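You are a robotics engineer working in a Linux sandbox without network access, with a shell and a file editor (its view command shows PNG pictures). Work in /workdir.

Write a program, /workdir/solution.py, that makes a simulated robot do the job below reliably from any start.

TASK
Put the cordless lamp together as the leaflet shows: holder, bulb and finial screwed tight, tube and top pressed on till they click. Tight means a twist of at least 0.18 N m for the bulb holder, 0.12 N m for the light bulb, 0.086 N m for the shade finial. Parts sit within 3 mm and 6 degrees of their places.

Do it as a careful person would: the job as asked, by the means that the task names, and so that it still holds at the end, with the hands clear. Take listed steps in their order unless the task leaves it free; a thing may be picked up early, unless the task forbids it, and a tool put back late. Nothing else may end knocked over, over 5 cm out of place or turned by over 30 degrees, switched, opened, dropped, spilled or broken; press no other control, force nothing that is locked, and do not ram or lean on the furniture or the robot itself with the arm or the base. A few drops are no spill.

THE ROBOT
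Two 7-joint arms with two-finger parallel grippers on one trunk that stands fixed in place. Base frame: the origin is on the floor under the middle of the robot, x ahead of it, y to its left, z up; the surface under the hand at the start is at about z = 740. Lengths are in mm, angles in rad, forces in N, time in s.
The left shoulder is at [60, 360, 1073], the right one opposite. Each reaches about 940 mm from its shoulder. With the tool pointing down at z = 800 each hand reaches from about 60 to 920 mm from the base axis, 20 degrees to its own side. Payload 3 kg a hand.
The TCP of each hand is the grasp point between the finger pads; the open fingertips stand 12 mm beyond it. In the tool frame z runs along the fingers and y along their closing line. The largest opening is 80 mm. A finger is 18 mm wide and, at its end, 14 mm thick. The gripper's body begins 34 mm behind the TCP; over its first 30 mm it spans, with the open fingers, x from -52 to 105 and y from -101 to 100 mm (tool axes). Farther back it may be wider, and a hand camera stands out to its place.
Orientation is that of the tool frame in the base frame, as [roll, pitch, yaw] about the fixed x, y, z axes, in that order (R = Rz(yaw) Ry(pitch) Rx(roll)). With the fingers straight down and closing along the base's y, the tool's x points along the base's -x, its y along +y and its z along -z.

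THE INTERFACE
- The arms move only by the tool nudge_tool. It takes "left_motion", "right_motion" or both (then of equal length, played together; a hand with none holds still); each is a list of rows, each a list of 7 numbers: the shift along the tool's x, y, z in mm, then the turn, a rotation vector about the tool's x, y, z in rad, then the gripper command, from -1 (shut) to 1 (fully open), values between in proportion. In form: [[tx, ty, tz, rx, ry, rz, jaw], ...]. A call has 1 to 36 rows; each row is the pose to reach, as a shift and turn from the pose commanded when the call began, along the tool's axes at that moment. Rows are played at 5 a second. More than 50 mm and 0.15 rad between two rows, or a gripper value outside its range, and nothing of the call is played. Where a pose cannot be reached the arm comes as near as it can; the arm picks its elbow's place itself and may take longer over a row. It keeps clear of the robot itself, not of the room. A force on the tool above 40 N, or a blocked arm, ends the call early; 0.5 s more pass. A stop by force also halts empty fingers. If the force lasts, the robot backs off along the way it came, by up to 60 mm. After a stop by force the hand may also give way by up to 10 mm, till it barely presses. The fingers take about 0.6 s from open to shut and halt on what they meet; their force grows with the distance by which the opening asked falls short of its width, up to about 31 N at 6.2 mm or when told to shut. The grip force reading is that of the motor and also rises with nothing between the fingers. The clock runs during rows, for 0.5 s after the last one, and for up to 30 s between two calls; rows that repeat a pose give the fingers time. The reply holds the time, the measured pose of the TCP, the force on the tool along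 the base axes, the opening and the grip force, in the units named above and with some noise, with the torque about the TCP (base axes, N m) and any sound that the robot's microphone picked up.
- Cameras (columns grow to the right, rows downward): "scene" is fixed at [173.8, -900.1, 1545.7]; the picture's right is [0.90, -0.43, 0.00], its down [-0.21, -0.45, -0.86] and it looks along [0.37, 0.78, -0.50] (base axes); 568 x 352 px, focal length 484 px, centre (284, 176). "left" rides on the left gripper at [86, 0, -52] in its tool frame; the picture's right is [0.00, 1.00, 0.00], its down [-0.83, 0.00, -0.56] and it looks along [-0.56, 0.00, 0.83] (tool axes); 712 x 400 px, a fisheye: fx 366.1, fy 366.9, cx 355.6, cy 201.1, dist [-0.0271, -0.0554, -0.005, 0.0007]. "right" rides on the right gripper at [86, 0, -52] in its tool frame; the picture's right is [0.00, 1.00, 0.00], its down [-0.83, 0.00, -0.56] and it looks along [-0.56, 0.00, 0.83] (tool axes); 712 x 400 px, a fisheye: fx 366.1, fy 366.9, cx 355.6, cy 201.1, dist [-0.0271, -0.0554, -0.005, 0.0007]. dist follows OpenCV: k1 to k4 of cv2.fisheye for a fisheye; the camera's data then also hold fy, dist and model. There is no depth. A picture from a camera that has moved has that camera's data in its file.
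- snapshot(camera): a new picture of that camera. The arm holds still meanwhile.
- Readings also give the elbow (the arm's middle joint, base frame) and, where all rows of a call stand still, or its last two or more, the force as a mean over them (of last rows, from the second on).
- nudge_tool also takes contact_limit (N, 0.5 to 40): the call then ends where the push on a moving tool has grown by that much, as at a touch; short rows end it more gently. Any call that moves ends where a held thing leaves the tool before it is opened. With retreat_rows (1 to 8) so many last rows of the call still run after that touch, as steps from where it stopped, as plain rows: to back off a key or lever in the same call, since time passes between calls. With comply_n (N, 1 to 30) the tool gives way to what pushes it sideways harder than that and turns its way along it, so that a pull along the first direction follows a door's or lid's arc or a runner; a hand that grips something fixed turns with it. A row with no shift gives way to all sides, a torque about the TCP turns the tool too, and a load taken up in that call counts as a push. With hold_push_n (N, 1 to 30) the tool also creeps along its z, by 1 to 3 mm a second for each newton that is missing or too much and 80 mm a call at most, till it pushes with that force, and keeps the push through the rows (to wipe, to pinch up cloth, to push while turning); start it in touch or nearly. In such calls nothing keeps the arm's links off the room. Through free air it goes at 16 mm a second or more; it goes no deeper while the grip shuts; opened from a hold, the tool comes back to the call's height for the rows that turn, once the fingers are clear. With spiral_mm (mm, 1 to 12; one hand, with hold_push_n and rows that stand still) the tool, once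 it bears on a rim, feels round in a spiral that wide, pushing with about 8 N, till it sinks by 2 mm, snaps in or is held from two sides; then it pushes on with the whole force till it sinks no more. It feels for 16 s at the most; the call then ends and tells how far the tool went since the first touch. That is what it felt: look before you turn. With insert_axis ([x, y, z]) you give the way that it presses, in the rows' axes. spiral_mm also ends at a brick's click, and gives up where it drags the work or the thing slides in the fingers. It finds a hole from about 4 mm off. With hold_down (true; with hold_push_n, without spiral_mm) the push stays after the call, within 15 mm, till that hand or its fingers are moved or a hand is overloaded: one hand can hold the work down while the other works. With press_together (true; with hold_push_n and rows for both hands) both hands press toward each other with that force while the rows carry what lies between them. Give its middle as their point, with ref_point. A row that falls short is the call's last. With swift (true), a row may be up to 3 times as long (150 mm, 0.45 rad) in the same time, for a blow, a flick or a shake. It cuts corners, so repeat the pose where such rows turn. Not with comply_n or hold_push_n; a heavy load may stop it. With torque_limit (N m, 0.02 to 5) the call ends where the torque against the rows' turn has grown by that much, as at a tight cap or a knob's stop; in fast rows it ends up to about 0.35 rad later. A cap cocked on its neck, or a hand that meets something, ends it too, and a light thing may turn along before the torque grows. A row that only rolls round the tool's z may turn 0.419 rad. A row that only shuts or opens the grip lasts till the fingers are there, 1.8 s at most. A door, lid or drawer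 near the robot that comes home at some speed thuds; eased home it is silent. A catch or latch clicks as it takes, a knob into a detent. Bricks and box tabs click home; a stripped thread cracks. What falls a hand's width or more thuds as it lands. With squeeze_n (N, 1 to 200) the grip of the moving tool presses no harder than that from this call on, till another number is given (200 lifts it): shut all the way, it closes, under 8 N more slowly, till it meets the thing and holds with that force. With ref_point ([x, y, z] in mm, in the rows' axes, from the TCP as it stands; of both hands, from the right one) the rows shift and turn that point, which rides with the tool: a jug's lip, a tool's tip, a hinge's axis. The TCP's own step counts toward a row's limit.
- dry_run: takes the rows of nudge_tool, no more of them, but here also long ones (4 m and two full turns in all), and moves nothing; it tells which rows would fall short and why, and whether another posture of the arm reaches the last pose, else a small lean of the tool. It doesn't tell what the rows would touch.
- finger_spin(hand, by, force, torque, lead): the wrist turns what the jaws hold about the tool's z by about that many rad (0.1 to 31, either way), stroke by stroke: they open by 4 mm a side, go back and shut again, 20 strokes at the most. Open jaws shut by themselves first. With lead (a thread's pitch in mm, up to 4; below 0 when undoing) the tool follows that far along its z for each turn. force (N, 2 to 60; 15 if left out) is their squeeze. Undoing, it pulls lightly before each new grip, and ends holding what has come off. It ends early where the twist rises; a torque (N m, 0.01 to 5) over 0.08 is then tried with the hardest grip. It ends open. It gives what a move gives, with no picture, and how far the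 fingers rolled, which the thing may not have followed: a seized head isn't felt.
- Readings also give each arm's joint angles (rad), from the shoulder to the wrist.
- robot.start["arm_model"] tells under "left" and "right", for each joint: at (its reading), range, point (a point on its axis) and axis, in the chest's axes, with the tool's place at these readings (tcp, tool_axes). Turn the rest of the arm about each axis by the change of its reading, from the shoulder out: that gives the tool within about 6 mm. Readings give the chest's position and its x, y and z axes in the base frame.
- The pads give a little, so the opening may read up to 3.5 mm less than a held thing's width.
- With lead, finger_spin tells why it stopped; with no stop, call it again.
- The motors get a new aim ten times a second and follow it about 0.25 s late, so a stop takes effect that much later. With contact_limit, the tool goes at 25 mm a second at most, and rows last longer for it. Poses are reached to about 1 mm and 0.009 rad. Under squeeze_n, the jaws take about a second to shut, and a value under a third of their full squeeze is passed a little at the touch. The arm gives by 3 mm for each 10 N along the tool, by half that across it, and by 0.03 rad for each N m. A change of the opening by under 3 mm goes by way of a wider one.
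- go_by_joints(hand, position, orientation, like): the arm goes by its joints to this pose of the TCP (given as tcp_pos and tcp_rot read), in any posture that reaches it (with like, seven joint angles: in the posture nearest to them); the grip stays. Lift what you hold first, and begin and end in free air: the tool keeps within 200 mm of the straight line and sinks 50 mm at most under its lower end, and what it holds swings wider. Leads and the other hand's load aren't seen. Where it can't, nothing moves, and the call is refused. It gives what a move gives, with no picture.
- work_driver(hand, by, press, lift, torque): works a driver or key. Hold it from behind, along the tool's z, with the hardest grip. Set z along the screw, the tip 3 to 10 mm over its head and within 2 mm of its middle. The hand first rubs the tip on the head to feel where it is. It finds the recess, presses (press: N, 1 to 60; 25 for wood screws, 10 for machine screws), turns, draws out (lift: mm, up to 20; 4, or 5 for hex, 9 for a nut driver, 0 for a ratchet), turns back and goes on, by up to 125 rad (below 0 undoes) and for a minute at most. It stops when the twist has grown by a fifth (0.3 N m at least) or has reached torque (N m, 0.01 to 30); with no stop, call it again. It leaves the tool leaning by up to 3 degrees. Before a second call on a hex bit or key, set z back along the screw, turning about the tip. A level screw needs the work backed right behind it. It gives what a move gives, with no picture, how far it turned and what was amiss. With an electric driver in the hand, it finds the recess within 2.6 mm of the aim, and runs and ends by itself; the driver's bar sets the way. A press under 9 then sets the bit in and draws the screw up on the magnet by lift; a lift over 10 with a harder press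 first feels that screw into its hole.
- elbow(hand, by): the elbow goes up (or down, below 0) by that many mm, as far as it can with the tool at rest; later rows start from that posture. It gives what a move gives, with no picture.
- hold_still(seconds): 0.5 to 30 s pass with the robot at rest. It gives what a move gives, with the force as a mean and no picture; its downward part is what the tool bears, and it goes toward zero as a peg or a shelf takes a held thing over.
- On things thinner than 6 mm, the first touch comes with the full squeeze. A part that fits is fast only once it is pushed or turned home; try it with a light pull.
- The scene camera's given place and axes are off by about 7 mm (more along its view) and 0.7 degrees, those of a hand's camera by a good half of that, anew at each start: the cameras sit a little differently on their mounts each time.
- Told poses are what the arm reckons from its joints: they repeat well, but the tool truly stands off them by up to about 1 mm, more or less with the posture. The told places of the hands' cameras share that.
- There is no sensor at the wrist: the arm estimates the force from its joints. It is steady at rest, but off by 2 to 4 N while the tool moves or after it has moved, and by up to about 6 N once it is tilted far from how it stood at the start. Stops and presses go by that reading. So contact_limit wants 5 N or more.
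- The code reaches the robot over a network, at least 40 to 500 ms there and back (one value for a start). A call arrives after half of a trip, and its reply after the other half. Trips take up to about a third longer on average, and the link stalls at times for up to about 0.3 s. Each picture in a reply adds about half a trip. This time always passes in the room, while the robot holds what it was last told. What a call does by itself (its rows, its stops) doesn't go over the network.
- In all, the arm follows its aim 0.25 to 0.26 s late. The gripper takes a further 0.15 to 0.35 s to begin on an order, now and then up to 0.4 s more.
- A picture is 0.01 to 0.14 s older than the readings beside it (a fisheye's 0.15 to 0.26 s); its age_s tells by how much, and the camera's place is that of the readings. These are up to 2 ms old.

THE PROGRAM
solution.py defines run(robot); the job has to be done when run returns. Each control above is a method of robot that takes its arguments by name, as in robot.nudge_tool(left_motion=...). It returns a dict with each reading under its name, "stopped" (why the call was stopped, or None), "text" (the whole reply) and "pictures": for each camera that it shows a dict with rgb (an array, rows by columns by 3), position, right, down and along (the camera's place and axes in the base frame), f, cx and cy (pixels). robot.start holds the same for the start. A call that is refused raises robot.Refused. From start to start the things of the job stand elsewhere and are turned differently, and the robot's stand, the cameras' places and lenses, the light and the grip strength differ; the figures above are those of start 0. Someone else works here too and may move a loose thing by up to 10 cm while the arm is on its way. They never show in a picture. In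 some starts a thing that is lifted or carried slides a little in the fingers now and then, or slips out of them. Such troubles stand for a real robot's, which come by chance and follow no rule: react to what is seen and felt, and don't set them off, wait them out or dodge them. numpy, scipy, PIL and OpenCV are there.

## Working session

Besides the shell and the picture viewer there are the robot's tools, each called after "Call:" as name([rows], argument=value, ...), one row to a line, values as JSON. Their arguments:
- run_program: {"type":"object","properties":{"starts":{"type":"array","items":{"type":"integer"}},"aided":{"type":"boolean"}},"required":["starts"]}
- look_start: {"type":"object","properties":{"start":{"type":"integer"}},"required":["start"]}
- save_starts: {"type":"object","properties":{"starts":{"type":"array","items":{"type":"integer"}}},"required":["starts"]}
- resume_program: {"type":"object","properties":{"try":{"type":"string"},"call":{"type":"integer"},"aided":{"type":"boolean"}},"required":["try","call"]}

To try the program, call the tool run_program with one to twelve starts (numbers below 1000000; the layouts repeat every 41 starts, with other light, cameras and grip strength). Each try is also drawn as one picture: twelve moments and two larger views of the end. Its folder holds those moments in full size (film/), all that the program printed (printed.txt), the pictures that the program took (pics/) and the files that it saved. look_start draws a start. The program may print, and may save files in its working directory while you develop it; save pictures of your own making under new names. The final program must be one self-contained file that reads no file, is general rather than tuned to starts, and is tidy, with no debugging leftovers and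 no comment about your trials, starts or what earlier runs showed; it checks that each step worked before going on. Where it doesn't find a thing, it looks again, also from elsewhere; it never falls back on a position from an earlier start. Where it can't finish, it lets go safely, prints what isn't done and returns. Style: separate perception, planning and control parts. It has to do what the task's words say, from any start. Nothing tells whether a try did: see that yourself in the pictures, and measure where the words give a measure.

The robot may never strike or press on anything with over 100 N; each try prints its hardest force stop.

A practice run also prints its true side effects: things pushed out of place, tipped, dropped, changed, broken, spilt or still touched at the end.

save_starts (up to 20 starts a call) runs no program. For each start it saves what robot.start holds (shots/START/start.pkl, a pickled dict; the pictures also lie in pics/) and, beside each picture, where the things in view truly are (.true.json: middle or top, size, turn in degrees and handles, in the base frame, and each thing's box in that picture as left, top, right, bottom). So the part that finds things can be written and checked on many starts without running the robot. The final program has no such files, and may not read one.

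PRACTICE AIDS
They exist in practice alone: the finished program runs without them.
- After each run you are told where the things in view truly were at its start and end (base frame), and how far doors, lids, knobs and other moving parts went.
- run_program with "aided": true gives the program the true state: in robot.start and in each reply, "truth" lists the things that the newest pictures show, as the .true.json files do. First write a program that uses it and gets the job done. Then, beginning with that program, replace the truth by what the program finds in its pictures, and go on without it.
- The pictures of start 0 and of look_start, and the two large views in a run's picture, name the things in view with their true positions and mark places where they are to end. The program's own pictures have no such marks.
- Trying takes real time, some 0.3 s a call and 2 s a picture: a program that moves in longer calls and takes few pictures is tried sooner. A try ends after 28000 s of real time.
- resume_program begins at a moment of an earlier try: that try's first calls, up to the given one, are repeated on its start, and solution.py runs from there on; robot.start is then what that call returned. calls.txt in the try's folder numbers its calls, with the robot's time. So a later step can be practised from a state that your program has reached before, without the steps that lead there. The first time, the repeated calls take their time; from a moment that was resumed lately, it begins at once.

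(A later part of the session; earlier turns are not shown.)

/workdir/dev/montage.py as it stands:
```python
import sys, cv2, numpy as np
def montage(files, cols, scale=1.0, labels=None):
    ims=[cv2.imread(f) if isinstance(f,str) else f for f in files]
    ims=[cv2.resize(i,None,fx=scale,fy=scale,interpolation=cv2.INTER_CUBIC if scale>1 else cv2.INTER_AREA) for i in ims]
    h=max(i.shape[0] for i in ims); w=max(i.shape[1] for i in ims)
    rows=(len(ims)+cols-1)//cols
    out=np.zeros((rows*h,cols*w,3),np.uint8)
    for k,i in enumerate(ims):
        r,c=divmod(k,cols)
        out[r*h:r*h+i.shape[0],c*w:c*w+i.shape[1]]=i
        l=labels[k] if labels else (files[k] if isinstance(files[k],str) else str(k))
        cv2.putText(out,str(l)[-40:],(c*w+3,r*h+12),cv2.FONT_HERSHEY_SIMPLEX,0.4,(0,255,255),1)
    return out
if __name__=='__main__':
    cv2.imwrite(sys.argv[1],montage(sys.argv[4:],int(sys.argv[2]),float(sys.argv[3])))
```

Call:
run_program(starts=[1024,1025,1026,1027,1028,1029,1030,1031,1032,1033,1034,1035])

```text
start 1024: the program ran to its end; ended at 1014 s after 403 calls; force stops 0; side effects: none; picture: runs/050_start1024/film.png
truly, at the start (base frame, mm): seat disc middle [553.0, 49.0, 747.0], turned 103.0 degrees; pear vase middle [748.0, 97.0, 769.0], turned 96.0 degrees; spacer ring middle [744.0, 276.0, 745.0], turned 91.0 degrees; round bead middle [568.0, -25.0, 757.0], turned -18.0 degrees; gallery dish middle [622.0, 229.0, 747.0], turned -7.0 degrees; lamp shade middle [769.0, -390.0, 794.0], turned 104.0 degrees; bulb holder middle [839.0, 168.0, 756.0], turned 126.0 degrees; light bulb middle [597.0, -260.0, 770.0], turned 152.0 degrees; opal tube middle [792.0, -207.0, 785.0], turned -113.0 degrees; studded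 top middle [566.0, -123.0, 762.0], turned 87.0 degrees; shade finial middle [691.0, -210.0, 754.0], turned -3.0 degrees; lamp foot middle [728.0, -50.0, 816.0], turned -90.0 degrees
truly, at the end (base frame, mm): seat disc middle [727.0, -51.0, 768.0], turned 58.0 degrees; pear vase middle [728.0, -50.0, 804.0], turned 41.0 degrees; spacer ring middle [728.0, -50.0, 838.0], turned 69.0 degrees; round bead middle [728.0, -51.0, 861.0], turned -43.0 degrees; lamp shade middle [727.0, -51.0, 946.0], turned 133.0 degrees; bulb holder middle [728.0, -50.0, 898.0], turned 37.0 degrees; espresso spoon middle [607.0, -637.0, 755.0], turned -90.0 degrees; espresso spoon middle [643.0, -637.0, 755.0], turned -90.0 degrees
The lamp is together.

start 1025: the program ran to its end; ended at 1289 s after 492 calls; force stops 0; side effects: none; picture: runs/050_start1025/film.png
truly, at the start (base frame, mm): seat disc middle [826.0, 554.0, 747.0], turned 2.0 degrees; pear vase middle [881.0, 281.0, 769.0], turned -6.0 degrees; spacer ring middle [567.0, 293.0, 745.0], turned -135.0 degrees; round bead middle [572.0, 374.0, 757.0], turned -81.0 degrees; gallery dish middle [785.0, 387.0, 747.0], turned -75.0 degrees; lamp shade middle [874.0, -197.0, 794.0], turned 177.0 degrees; bulb holder middle [642.0, 273.0, 756.0], turned 41.0 degrees; light bulb middle [624.0, 101.0, 770.0], turned 5.0 degrees; opal tube middle [787.0, 290.0, 785.0], turned 117.0 degrees; studded top middle [760.0, -33.0, 762.0], turned 162.0 degrees; shade finial middle [540.0, -30.0, 754.0], turned -128.0 degrees; lamp foot middle [778.0, 150.0, 816.0], turned -90.0 degrees
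truly, at the end (base frame, mm): seat disc middle [775.0, 129.0, 768.0], turned -52.0 degrees; pear vase middle [775.0, 128.0, 804.0], turned -42.0 degrees; spacer ring middle [775.0, 128.0, 838.0], turned -137.0 degrees; round bead middle [775.0, 128.0, 861.0], turned -111.0 degrees; lamp shade middle [775.0, 128.0, 946.0], turned -79.0 degrees; opal tube middle [775.0, 128.0, 927.0], turned 104.0 degrees; studded top middle [775.0, 128.0, 987.0], turned 103.0 degrees; shade finial middle [775.0, 128.0, 1014.0], turned -137.0 degrees; espresso spoon middle [657.0, -437.0, 755.0], turned -90.0 degrees
The lamp is together.

start 1026: the program ran to its end; ended at 955 s after 394 calls; force stops 0; side effects: none; picture: runs/050_start1026/film.png
truly, at the start (base frame, mm): seat disc middle [810.0, 87.0, 747.0], turned 111.0 degrees; pear vase middle [706.0, 149.0, 769.0], turned -6.0 degrees; spacer ring middle [865.0, 279.0, 745.0], turned -87.0 degrees; round bead middle [650.0, -62.0, 757.0], turned 141.0 degrees; gallery dish middle [561.0, -48.0, 747.0], turned 105.0 degrees; lamp shade middle [870.0, -355.0, 794.0], turned -70.0 degrees; bulb holder middle [684.0, 262.0, 756.0], turned 153.0 degrees; light bulb middle [572.0, -185.0, 770.0], turned -95.0 degrees; opal tube middle [838.0, -177.0, 785.0], turned 16.0 degrees; studded top middle [696.0, -321.0, 762.0], turned 52.0 degrees; shade finial middle [590.0, -422.0, 754.0], turned -145.0 degrees; espresso cup middle [760.0, -550.0, 768.0], turned -90.0 degrees; lamp foot middle [778.0, -50.0, 816.0], turned -90.0 degrees; espresso spoon middle [657.0, -637.0, 755.0], turned -90.0 degrees; espresso spoon middle [693.0, -637.0, 755.0], turned -90.0 degrees
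truly, at the end (base frame, mm): seat disc middle [764.0, -89.0, 768.0], turned 68.0 degrees; pear vase middle [764.0, -88.0, 804.0], turned -19.0 degrees; spacer ring middle [763.0, -89.0, 838.0], turned -103.0 degrees; round bead middle [763.0, -89.0, 861.0], turned -161.0 degrees; gallery dish middle [763.0, -89.0, 885.0], turned 78.0 degrees; lamp shade middle [764.0, -89.0, 946.0], turned -49.0 degrees; bulb holder middle [763.0, -88.0, 898.0], turned 97.0 degrees; opal tube middle [763.0, -89.0, 927.0], turned 38.0 degrees; studded top middle [763.0, -89.0, 987.0], turned 69.0 degrees; shade finial middle [763.0, -89.0, 1014.0], turned -136.0 degrees
The lamp is together.

start 1027: the program ran to its end; ended at 989 s after 400 calls; force stops 0; side effects: none; picture: runs/050_start1027/film.png
truly, at the start (base frame, mm): seat disc middle [627.0, 353.0, 747.0], turned -85.0 degrees; pear vase middle [789.0, 347.0, 769.0], turned 48.0 degrees; spacer ring middle [675.0, 435.0, 745.0], turned -113.0 degrees; round bead middle [722.0, 516.0, 757.0], turned -32.0 degrees; gallery dish middle [643.0, 220.0, 747.0], turned -146.0 degrees; lamp shade middle [723.0, -234.0, 794.0], turned -98.0 degrees; bulb holder middle [514.0, 411.0, 756.0], turned -6.0 degrees; light bulb middle [615.0, -67.0, 770.0], turned 111.0 degrees; opal tube middle [736.0, -19.0, 785.0], turned 99.0 degrees; studded top middle [835.0, 14.0, 762.0], turned -97.0 degrees; shade finial middle [582.0, 42.0, 754.0], turned 59.0 degrees; lamp foot middle [728.0, 100.0, 816.0], turned -90.0 degrees; leaflet middle [984.0, 105.0, 873.0], turned -91.0 degrees
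truly, at the end (base frame, mm): seat disc middle [728.0, 99.0, 768.0], turned -119.0 degrees; pear vase middle [728.0, 99.0, 804.0], turned 28.0 degrees; spacer ring middle [728.0, 99.0, 838.0], turned 173.0 degrees; round bead middle [728.0, 100.0, 861.0], turned -65.0 degrees; lamp shade middle [728.0, 100.0, 946.0], turned -76.0 degrees; opal tube middle [728.0, 100.0, 927.0], turned 95.0 degrees; studded top middle [728.0, 100.0, 987.0], turned -158.0 degrees; shade finial middle [728.0, 100.0, 1014.0], turned -112.0 degrees; espresso spoon middle [607.0, -487.0, 755.0], turned -90.0 degrees; espresso spoon middle [643.0, -487.0, 755.0], turned -90.0 degrees
The lamp is together.

start 1028: the program ran to its end; ended at 990 s after 375 calls; force stops 0; side effects: none; picture: runs/050_start1028/film.png
truly, at the start (base frame, mm): seat disc middle [465.0, 275.0, 747.0], turned 16.0 degrees; pear vase middle [637.0, 320.0, 769.0], turned -27.0 degrees; spacer ring middle [778.0, 178.0, 745.0], turned 70.0 degrees; round bead middle [740.0, 300.0, 757.0], turned 121.0 degrees; gallery dish middle [650.0, 196.0, 747.0], turned 178.0 degrees; lamp shade middle [750.0, -327.0, 794.0], turned -167.0 degrees; bulb holder middle [547.0, 8.0, 756.0], turned 79.0 degrees; light bulb middle [583.0, -241.0, 770.0], turned -2.0 degrees; opal tube middle [480.0, 58.0, 785.0], turned 35.0 degrees; studded top middle [441.0, -355.0, 762.0], turned 10.0 degrees; shade finial middle [720.0, -181.0, 754.0], turned -123.0 degrees; lamp foot middle [678.0, 0.0, 816.0], turned -90.0 degrees; leaflet middle [924.0, 19.0, 873.0], turned -91.0 degrees; espresso cup middle [660.0, -500.0, 768.0], turned -90.0 degrees
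truly, at the end (base frame, mm): seat disc middle [678.0, -1.0, 768.0], turned -1.0 degrees; pear vase middle [678.0, -1.0, 804.0], turned -56.0 degrees; spacer ring middle [678.0, -1.0, 838.0], turned 40.0 degrees; round bead middle [677.0, -1.0, 861.0], turned 95.0 degrees; gallery dish middle [678.0, -1.0, 885.0], turned 162.0 degrees; lamp shade middle [677.0, -1.0, 946.0], turned -142.0 degrees; light bulb middle [678.0, 0.0, 932.0], turned -146.0 degrees; opal tube middle [678.0, -1.0, 927.0], turned 40.0 degrees; studded top middle [678.0, -1.0, 987.0], turned 39.0 degrees; shade finial middle [678.0, -1.0, 1014.0], turned -81.0 degrees; espresso spoon middle [557.0, -587.0, 755.0], turned -90.0 degrees; espresso spoon middle [593.0, -587.0, 755.0], turned -90.0 degrees; espresso cup middle [660.0, -500.0, 768.0], turned -90.0 degrees; espresso cup middle [660.0, -606.0, 768.0], turned -90.0 degrees
The lamp is together.

start 1029: the program ran to its end; ended at 994 s after 425 calls; force stops 0; side effects: none; picture: runs/050_start1029/film.png
truly, at the start (base frame, mm): seat disc middle [755.0, 177.0, 747.0], turned 7.0 degrees; pear vase middle [603.0, 91.0, 769.0], turned 14.0 degrees; spacer ring middle [480.0, 145.0, 745.0], turned -149.0 degrees; round bead middle [734.0, -167.0, 757.0], turned -53.0 degrees; gallery dish middle [714.0, 277.0, 747.0], turned -47.0 degrees; lamp shade middle [738.0, -325.0, 794.0], turned -90.0 degrees; bulb holder middle [609.0, 191.0, 756.0], turned -153.0 degrees; light bulb middle [713.0, 95.0, 770.0], turned -160.0 degrees; opal tube middle [456.0, -8.0, 785.0], turned -111.0 degrees; studded top middle [651.0, -175.0, 762.0], turned -10.0 degrees; shade finial middle [616.0, -352.0, 754.0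], turned 107.0 degrees; lamp foot middle [678.0, -50.0, 816.0], turned -90.0 degrees; leaflet middle [937.0, -50.0, 873.0], turned -90.0 degrees; espresso cup middle [660.0, -550.0, 768.0], turned -90.0 degrees
truly, at the end (base frame, mm): seat disc middle [679.0, -51.0, 768.0], turned -28.0 degrees; pear vase middle [679.0, -51.0, 804.0], turned 6.0 degrees; spacer ring middle [678.0, -50.0, 838.0], turned -171.0 degrees; round bead middle [679.0, -49.0, 861.0], turned 48.0 degrees; gallery dish middle [679.0, -50.0, 885.0], turned -73.0 degrees; lamp shade middle [680.0, -49.0, 946.0], turned -67.0 degrees; light bulb middle [678.0, -50.0, 932.0], turned 57.0 degrees; opal tube middle [679.0, -50.0, 927.0], turned -102.0 degrees; studded top middle [679.0, -50.0, 987.0], turned 60.0 degrees; shade finial middle [679.0, -50.0, 1014.0], turned 118.0 degrees; espresso spoon middle [557.0, -637.0, 755.0], turned -90.0 degrees; espresso spoon middle [593.0, -637.0, 755.0], turned -90.0 degrees; espresso cup middle [660.0, -550.0, 768.0], turned -90.0 degrees
The lamp is together.

start 1030: the program ran to its end; ended at 969 s after 392 calls; force stops 0; side effects: none; picture: runs/050_start1030/film.png
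truly, at the start (base frame, mm): seat disc middle [630.0, 221.0, 747.0], turned 140.0 degrees; pear vase middle [628.0, 388.0, 769.0], turned -13.0 degrees; spacer ring middle [681.0, 454.0, 745.0], turned 86.0 degrees; round bead middle [798.0, 318.0, 757.0], turned 89.0 degrees; gallery dish middle [524.0, 482.0, 747.0], turned 48.0 degrees; lamp shade middle [713.0, -181.0, 794.0], turned -82.0 degrees; bulb holder middle [845.0, 396.0, 756.0], turned 49.0 degrees; light bulb middle [544.0, 148.0, 770.0], turned 6.0 degrees; opal tube middle [456.0, -136.0, 785.0], turned -120.0 degrees; studded top middle [760.0, -34.0, 762.0], turned 6.0 degrees; shade finial middle [484.0, -49.0, 754.0], turned 122.0 degrees; lamp foot middle [728.0, 100.0, 816.0], turned -90.0 degrees; leaflet middle [987.0, 100.0, 873.0], turned -90.0 degrees
truly, at the end (base frame, mm): seat disc middle [729.0, 99.0, 768.0], turned 122.0 degrees; pear vase middle [728.0, 99.0, 804.0], turned -38.0 degrees; spacer ring middle [728.0, 100.0, 838.0], turned 49.0 degrees; round bead middle [728.0, 99.0, 861.0], turned 40.0 degrees; gallery dish middle [728.0, 99.0, 885.0], turned 10.0 degrees; lamp shade middle [728.0, 99.0, 946.0], turned -45.0 degrees; opal tube middle [728.0, 99.0, 927.0], turned -89.0 degrees; studded top middle [728.0, 99.0, 987.0], turned 144.0 degrees; shade finial middle [728.0, 99.0, 1014.0], turned 115.0 degrees; espresso spoon middle [607.0, -487.0, 755.0], turned -90.0 degrees; espresso spoon middle [643.0, -487.0, 755.0], turned -90.0 degrees
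The lamp is together.

start 1031: the program ran to its end; ended at 1034 s after 367 calls; force stops 0; side effects: none; picture: runs/050_start1031/film.png
truly, at the start (base frame, mm): seat disc middle [695.0, 210.0, 747.0], turned 36.0 degrees; pear vase middle [793.0, 353.0, 769.0], turned -86.0 degrees; spacer ring middle [518.0, 424.0, 745.0], turned -83.0 degrees; round bead middle [710.0, 501.0, 757.0], turned 121.0 degrees; gallery dish middle [494.0, -36.0, 747.0], turned 20.0 degrees; lamp shade middle [738.0, -225.0, 794.0], turned -90.0 degrees; bulb holder middle [527.0, 257.0, 756.0], turned 99.0 degrees; light bulb middle [546.0, -143.0, 770.0], turned 97.0 degrees; opal tube middle [568.0, -362.0, 785.0], turned 73.0 degrees; studded top middle [535.0, -215.0, 762.0], turned 77.0 degrees; shade finial middle [721.0, -104.0, 754.0], turned -15.0 degrees; lamp foot middle [678.0, 50.0, 816.0], turned -90.0 degrees; espresso cup middle [660.0, -450.0, 768.0], turned -90.0 degrees; leaflet middle [937.0, 50.0, 873.0], turned -90.0 degrees
truly, at the end (base frame, mm): seat disc middle [679.0, 49.0, 768.0], turned 20.0 degrees; pear vase middle [679.0, 49.0, 804.0], turned -100.0 degrees; spacer ring middle [678.0, 49.0, 838.0], turned -121.0 degrees; round bead middle [678.0, 49.0, 861.0], turned 94.0 degrees; gallery dish middle [679.0, 49.0, 885.0], turned 17.0 degrees; lamp shade middle [678.0, 48.0, 946.0], turned -69.0 degrees; bulb holder middle [679.0, 49.0, 898.0], turned 61.0 degrees; light bulb middle [679.0, 49.0, 932.0], turned -123.0 degrees; opal tube middle [679.0, 49.0, 927.0], turned 106.0 degrees; studded top middle [679.0, 49.0, 987.0], turned 78.0 degrees; shade finial middle [679.0, 49.0, 1014.0], turned -82.0 degrees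; espresso spoon middle [557.0, -537.0, 755.0], turned -90.0 degrees; espresso spoon middle [593.0, -537.0, 755.0], turned -90.0 degrees; espresso cup middle [660.0, -450.0, 768.0], turned -90.0 degrees; espresso cup middle [660.0, -556.0, 768.0], turned -90.0 degrees
The lamp is together.

start 1032: the program ran to its end; ended at 1095 s after 462 calls; force stops 0; side effects: none; picture: runs/050_start1032/film.png
truly, at the start (base frame, mm): seat disc middle [740.0, 397.0, 747.0], turned -154.0 degrees; pear vase middle [591.0, 127.0, 769.0], turned 162.0 degrees; spacer ring middle [785.0, 149.0, 745.0], turned 76.0 degrees; round bead middle [609.0, 238.0, 757.0], turned -127.0 degrees; gallery dish middle [505.0, -65.0, 747.0], turned 64.0 degrees; lamp shade middle [677.0, -248.0, 794.0], turned -88.0 degrees; bulb holder middle [497.0, 343.0, 756.0], turned -144.0 degrees; light bulb middle [443.0, -234.0, 770.0], turned -72.0 degrees; opal tube middle [676.0, -386.0, 785.0], turned -154.0 degrees; studded top middle [493.0, -156.0, 762.0], turned 166.0 degrees; shade finial middle [758.0, -108.0, 754.0], turned 1.0 degrees; lamp foot middle [678.0, 0.0, 816.0], turned -90.0 degrees; leaflet middle [923.0, 54.0, 873.0], turned -88.0 degrees; espresso cup middle [660.0, -500.0, 768.0], turned -90.0 degrees
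truly, at the end (base frame, mm): seat disc middle [678.0, 0.0, 768.0], turned 172.0 degrees; pear vase middle [679.0, 0.0, 804.0], turned 149.0 degrees; spacer ring middle [679.0, 0.0, 838.0], turned 45.0 degrees; round bead middle [679.0, 0.0, 861.0], turned -145.0 degrees; gallery dish middle [679.0, 0.0, 885.0], turned 92.0 degrees; lamp shade middle [679.0, 0.0, 946.0], turned -52.0 degrees; opal tube middle [679.0, 0.0, 927.0], turned -121.0 degrees; studded top middle [679.0, 0.0, 987.0], turned 171.0 degrees; shade finial middle [679.0, 0.0, 1014.0], turned 21.0 degrees; espresso spoon middle [557.0, -587.0, 755.0], turned -90.0 degrees; espresso spoon middle [593.0, -587.0, 755.0], turned -90.0 degrees; espresso cup middle [660.0, -500.0, 768.0], turned -90.0 degrees; espresso cup middle [660.0, -606.0, 768.0], turned -90.0 degrees
The lamp is together.

start 1033: the program ran to its end; ended at 896 s after 339 calls; force stops 0; side effects: none; picture: runs/050_start1033/film.png
truly, at the start (base frame, mm): seat disc middle [431.0, 178.0, 747.0], turned 103.0 degrees; pear vase middle [650.0, 585.0, 769.0], turned 161.0 degrees; spacer ring middle [751.0, 386.0, 745.0], turned 128.0 degrees; round bead middle [649.0, 22.0, 757.0], turned -89.0 degrees; gallery dish middle [614.0, 296.0, 747.0], turned -131.0 degrees; lamp shade middle [824.0, -205.0, 794.0], turned 19.0 degrees; bulb holder middle [598.0, 421.0, 756.0], turned -85.0 degrees; light bulb middle [600.0, -81.0, 770.0], turned 157.0 degrees; opal tube middle [560.0, 148.0, 785.0], turned 162.0 degrees; studded top middle [448.0, -50.0, 762.0], turned -169.0 degrees; shade finial middle [470.0, 57.0, 754.0], turned 112.0 degrees
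truly, at the end (base frame, mm): seat disc middle [678.0, 149.0, 768.0], turned 110.0 degrees; pear vase middle [678.0, 150.0, 804.0], turned 124.0 degrees; spacer ring middle [678.0, 150.0, 838.0], turned 107.0 degrees; round bead middle [678.0, 150.0, 861.0], turned 41.0 degrees; gallery dish middle [678.0, 150.0, 885.0], turned -129.0 degrees; lamp shade middle [677.0, 149.0, 946.0], turned 45.0 degrees; opal tube middle [678.0, 150.0, 927.0], turned 151.0 degrees; studded top middle [678.0, 150.0, 987.0], turned -126.0 degrees; shade finial middle [678.0, 150.0, 1014.0], turned 97.0 degrees; espresso spoon middle [557.0, -437.0, 755.0], turned -90.0 degrees; espresso spoon middle [593.0, -437.0, 755.0], turned -90.0 degrees; espresso cup middle [660.0, -456.0, 768.0], turned -90.0 degrees; espresso cup middle [660.0, -350.0, 768.0], turned -90.0 degrees
The lamp is together.

start 1034: the program ran to its end; ended at 1055 s after 391 calls; force stops 0; side effects: none; picture: runs/050_start1034/film.png
truly, at the start (base frame, mm): seat disc middle [577.0, -14.0, 747.0], turned -56.0 degrees; pear vase middle [682.0, 284.0, 769.0], turned 89.0 degrees; spacer ring middle [651.0, 133.0, 745.0], turned 156.0 degrees; round bead middle [613.0, -107.0, 757.0], turned -25.0 degrees; gallery dish middle [778.0, 108.0, 747.0], turned 100.0 degrees; lamp shade middle [829.0, -395.0, 794.0], turned -83.0 degrees; bulb holder middle [761.0, 377.0, 756.0], turned 115.0 degrees; light bulb middle [518.0, -157.0, 770.0], turned -103.0 degrees; opal tube middle [840.0, -13.0, 785.0], turned 112.0 degrees; studded top middle [616.0, -263.0, 762.0], turned -159.0 degrees; shade finial middle [689.0, -345.0, 754.0], turned 7.0 degrees; lamp foot middle [728.0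, -50.0, 816.0], turned -90.0 degrees
truly, at the end (base frame, mm): seat disc middle [728.0, -49.0, 768.0], turned -96.0 degrees; pear vase middle [728.0, -50.0, 804.0], turned 64.0 degrees; spacer ring middle [728.0, -50.0, 838.0], turned 135.0 degrees; round bead middle [728.0, -49.0, 861.0], turned 0.0 degrees; gallery dish middle [728.0, -49.0, 885.0], turned 87.0 degrees; lamp shade middle [729.0, -48.0, 946.0], turned -53.0 degrees; bulb holder middle [728.0, -50.0, 898.0], turned 60.0 degrees; light bulb middle [728.0, -50.0, 931.0], turned 77.0 degrees; opal tube middle [728.0, -49.0, 927.0], turned 23.0 degrees; studded top middle [728.0, -49.0, 987.0], turned 140.0 degrees; shade finial middle [728.0, -49.0, 1014.0], turned 19.0 degrees; espresso spoon middle [607.0, -637.0, 755.0], turned -90.0 degrees; espresso spoon middle [643.0, -637.0, 755.0], turned -90.0 degrees
The lamp is together.

start 1035: the program ran to its end; ended at 984 s after 395 calls; force stops 0; side effects: none; picture: runs/050_start1035/film.png
truly, at the start (base frame, mm): seat disc middle [789.0, 445.0, 747.0], turned 149.0 degrees; pear vase middle [675.0, 353.0, 769.0], turned 123.0 degrees; spacer ring middle [707.0, 232.0, 745.0], turned -92.0 degrees; round bead middle [563.0, 46.0, 757.0], turned -149.0 degrees; gallery dish middle [538.0, 245.0, 747.0], turned 79.0 degrees; lamp shade middle [716.0, -258.0, 794.0], turned 165.0 degrees; bulb holder middle [704.0, 154.0, 756.0], turned 82.0 degrees; light bulb middle [664.0, -110.0, 770.0], turned 80.0 degrees; opal tube middle [442.0, 140.0, 785.0], turned -65.0 degrees; studded top middle [540.0, -372.0, 762.0], turned 110.0 degrees; shade finial middle [773.0, -96.0, 754.0], turned 145.0 degrees;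 lamp foot middle [678.0, 50.0, 816.0], turned -90.0 degrees
truly, at the end (base frame, mm): seat disc middle [677.0, 50.0, 768.0], turned 130.0 degrees; pear vase middle [678.0, 50.0, 804.0], turned 96.0 degrees; spacer ring middle [678.0, 50.0, 838.0], turned -94.0 degrees; round bead middle [679.0, 49.0, 861.0], turned -141.0 degrees; lamp shade middle [678.0, 50.0, 946.0], turned -171.0 degrees; opal tube middle [678.0, 49.0, 927.0], turned -61.0 degrees; studded top middle [678.0, 49.0, 987.0], turned 145.0 degrees; shade finial middle [678.0, 49.0, 1014.0], turned -172.0 degrees; espresso spoon middle [557.0, -537.0, 755.0], turned -90.0 degrees; espresso spoon middle [593.0, -537.0, 755.0], turned -90.0 degrees; espresso cup middle [660.0, -450.0, 768.0], turned -90.0 degrees; espresso cup middle [660.0, -556.0, 768.0], turned -90.0 degrees
The lamp is together.
```

```bash
cd /workdir/runs; ls 050_start1024 050_start1024/film | head -40; sed -n 1,12p 050_start1024/calls.txt | cut -c1-250; cat ../dev/brief.py | head -40
```

```text
050_start1024:
calls.txt
film
film.png
pics
printed.txt
solution.py

050_start1024/film:
00_0s.png
01_35s.png
02_63s.png
03_102s.png
04_150s.png
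05_188s.png
06_268s.png
07_338s.png
08_524s.png
09_777s.png
10_875s.png
11_1014s.png
1 1.0 s nudge_tool
2 3.2 s go_by_joints
3 4.5 s nudge_tool
4 5.6 s nudge_tool
5 7.5 s go_by_joints
6 8.9 s nudge_tool
7 9.1 s snapshot
8 12.4 s nudge_tool
9 12.6 s snapshot
10 17.4 s nudge_tool
11 17.7 s snapshot
12 21.1 s nudge_tool
"""one line per step of the runs matching a prefix"""
import sys,glob,re
for d in sorted(glob.glob('/workdir/runs/%s*'%sys.argv[1]),key=lambda d:(d[:17],int(d.split('start')[1]))):
    print('==',d.split('/')[-1])
    try: lines=open(d+'/out.txt').read().split('\n')
    except OSError: continue
    cur=''; emax=jmax=sw=0
    for l in lines:
        m=re.match(r' *([\d.]+) #(\d+) +(.*)',l)
        if not m:
            if l: print('   ',l[:200])
            continue
        t,n,x=m.groups()
        if x.startswith('> carry_out'):
            g=re.match(r'> carry_out plan\((\w+) (\w+) (\w)\w+ c([\d.]+) <.*y(-?\d+) t(-?\d+)> -> (None|\[.*\])',x)
            cur+=' %s(%s c%s%s%s)'%(g[2],g[3],g[4],' t'+g[6] if g[6] not in('0','-0') else '','' if g[7]=='None' else ' shift')
        elif x.startswith('! install') or x.startswith('! bring') or 'REFUSED' in x or 'Traceback' in x: print('  ',cur); cur=''; print('   !! #%s %s'%(n,x[:150]))
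        elif 'spiral_mm' in x: cur+=' [spiral#%s]'%n
        elif x.startswith('> search'): cur+=' [search#%s]'%n
        elif x.startswith('> seat_again'): cur+=' [again#%s]'%n
        elif 'passed its limit' in x: cur+=' [FORCE#%s]'%n
        elif 'out of reach' in x: cur+=' [reach#%s]'%n
        elif 'leant' in x: cur+=' [LEANT#%s]'%n
        elif 'pop' in x: cur+=' [POP#%s]'%n
        g=re.search(r'^\. l .* j(\S+),(\S+),(\S+) e(-?\d+)',x)
        if g: emax=max(emax,int(g[4])); jmax=max(jmax,abs(float(g[3])))
        sw+='go_by_joints' in x
    print('  ',cur,'| end',t,'s','elbow y',emax,'j3',jmax,'swings',sw)
```

View /workdir/runs/050_start1024/film.png

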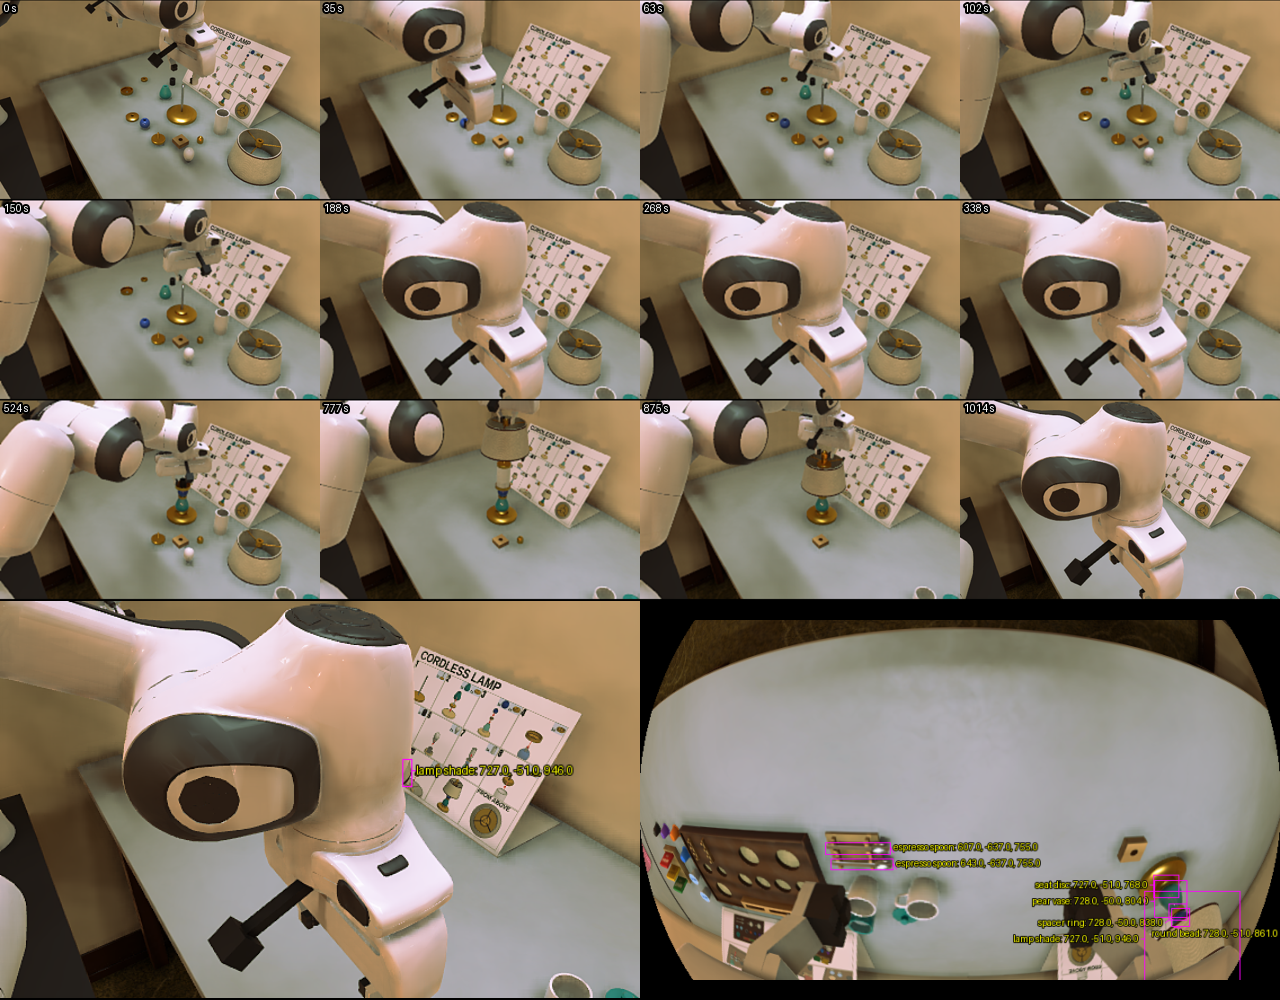

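```bash
cd /workdir/runs; for r in 050_start10*; do echo $r $(ls $r/pics/*.png | wc -l) $(ls $r/pics/*.png | tail -3 | xargs -n1 basename); done; tail -25 050_start1024/calls.txt; ls 050_start1024/pics | tail -8
python3 ../dev/montage.py /workdir/view/end050.png 4 0.6 $(for r in 050_start10*; do ls $r/film/11_*; done)
```

```text
050_start1024 109 430_right.png 448_right.png 450_right.png
050_start1025 109 523_left.png 542_left.png 544_left.png
050_start1026 96 417_right.png 436_right.png 438_right.png
050_start1027 96 425_left.png 442_left.png 444_left.png
050_start1028 94 399_right.png 417_right.png 419_right.png
050_start1029 100 451_right.png 468_right.png 470_right.png
050_start1030 98 418_left.png 435_left.png 437_left.png
050_start1031 88 392_right.png 411_right.png 413_right.png
050_start1032 111 487_right.png 506_right.png 508_right.png
050_start1033 87 359_left.png 378_left.png 381_left.png
050_start1034 101 418_right.png 436_right.png 438_right.png
050_start1035 94 418_left.png 437_left.png 439_left.png
379 814.7 s snapshot
380 819.7 s nudge_tool
381 819.9 s snapshot
382 821.4 s nudge_tool
383 822.5 s nudge_tool
384 823.6 s nudge_tool
385 826.1 s nudge_tool
386 827.6 s nudge_tool
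387 875.4 s finger_spin
388 923.7 s finger_spin
389 972.0 s finger_spin
390 983.6 s finger_spin
391 995.3 s finger_spin
392 996.7 s nudge_tool
393 998.2 s nudge_tool
394 999.5 s nudge_tool
395 1001.9 s nudge_tool
396 1002.1 s snapshot
397 1006.3 s nudge_tool
398 1006.5 s snapshot
399 1007.8 s nudge_tool
400 1008.6 s nudge_tool
401 1009.8 s nudge_tool
402 1012.9 s go_by_joints
403 1014.2 s nudge_tool
427_right.json
427_right.png
430_right.json
430_right.png
448_right.json
448_right.png
450_right.json
450_right.png
```

View /workdir/view/end050.png

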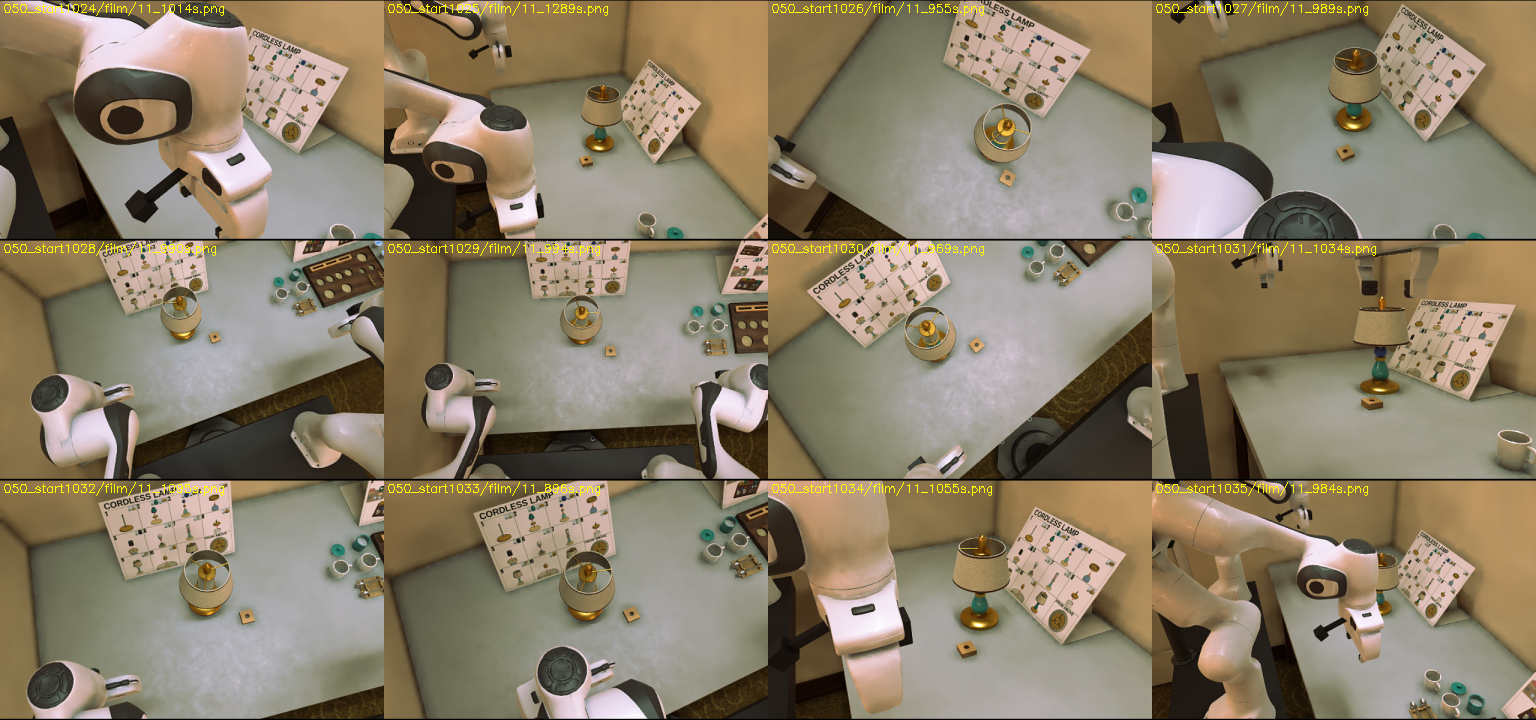

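```bash
cd /workdir/runs; python3 ../dev/montage.py /workdir/view/chk.png 2 1.0 050_start1024/pics/448_right.png 050_start1024/pics/450_right.png 050_start1031/pics/413_right.png 050_start1031/film/11_*; tail -8 050_start1031/calls.txt; grep -n "def park" -A22 ../solution.py; sed -n '/^def run/,$p' ../solution.py
```

```text
360 1020.5 s snapshot
361 1025.0 s nudge_tool
362 1025.4 s snapshot
363 1026.8 s nudge_tool
364 1027.9 s nudge_tool
365 1029.2 s nudge_tool
366 1032.5 s go_by_joints
367 1034.0 s nudge_tool
1522:    def park(self, arm):
1523-        if np.linalg.norm(arm.point - arm.home.point) > 10:
1524-            self.cross(arm, arm.home)
1525-
1526-    def cross(self, arm, goal):
1527-        """Over everything to a stance, with the elbow kept from wandering sideways."""
1528-        up, over, goal = self.planner.way(self.scene, arm, arm.stance, goal, arm.hold)
1529-        far = np.linalg.norm(over.point - up.point) > 120
1530-        if (far and arm.folded(over)) or abs(arm.joints[2]) > 0.3:
1531-            up, over = (arm.drawn_in(stance.raised(30)) for stance in (up, over))
1532-            arm.go(up)
1533-            arm.swing_to(over if arm.folded(over) else up)
1534-            arm.go(over, goal)
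1535-        else:
1536-            arm.go(up, over, goal)
1537-
1538-    def withdraw(self, arm):
1539-        """Straight up, clear of everything, with the fingers wide open."""
1540-        here = arm.stance
1541-        arm.go(here.raised(15), self.planner.way(self.scene, arm, here, here.raised(15))[1], stride=25.0)
1542-        arm.fingers(80)
1543-
1544-    # ---- looking ----
def run(robot):
    job = Job(robot)
    try:
        job.assemble()
        print("The lamp is together.")
    except (Stuck, robot.Refused) as trouble:
        print(f"Not done: {', '.join(part.name for part in ORDER if part not in job.done)} ({trouble}).")
    finally:
        job.let_go()
```

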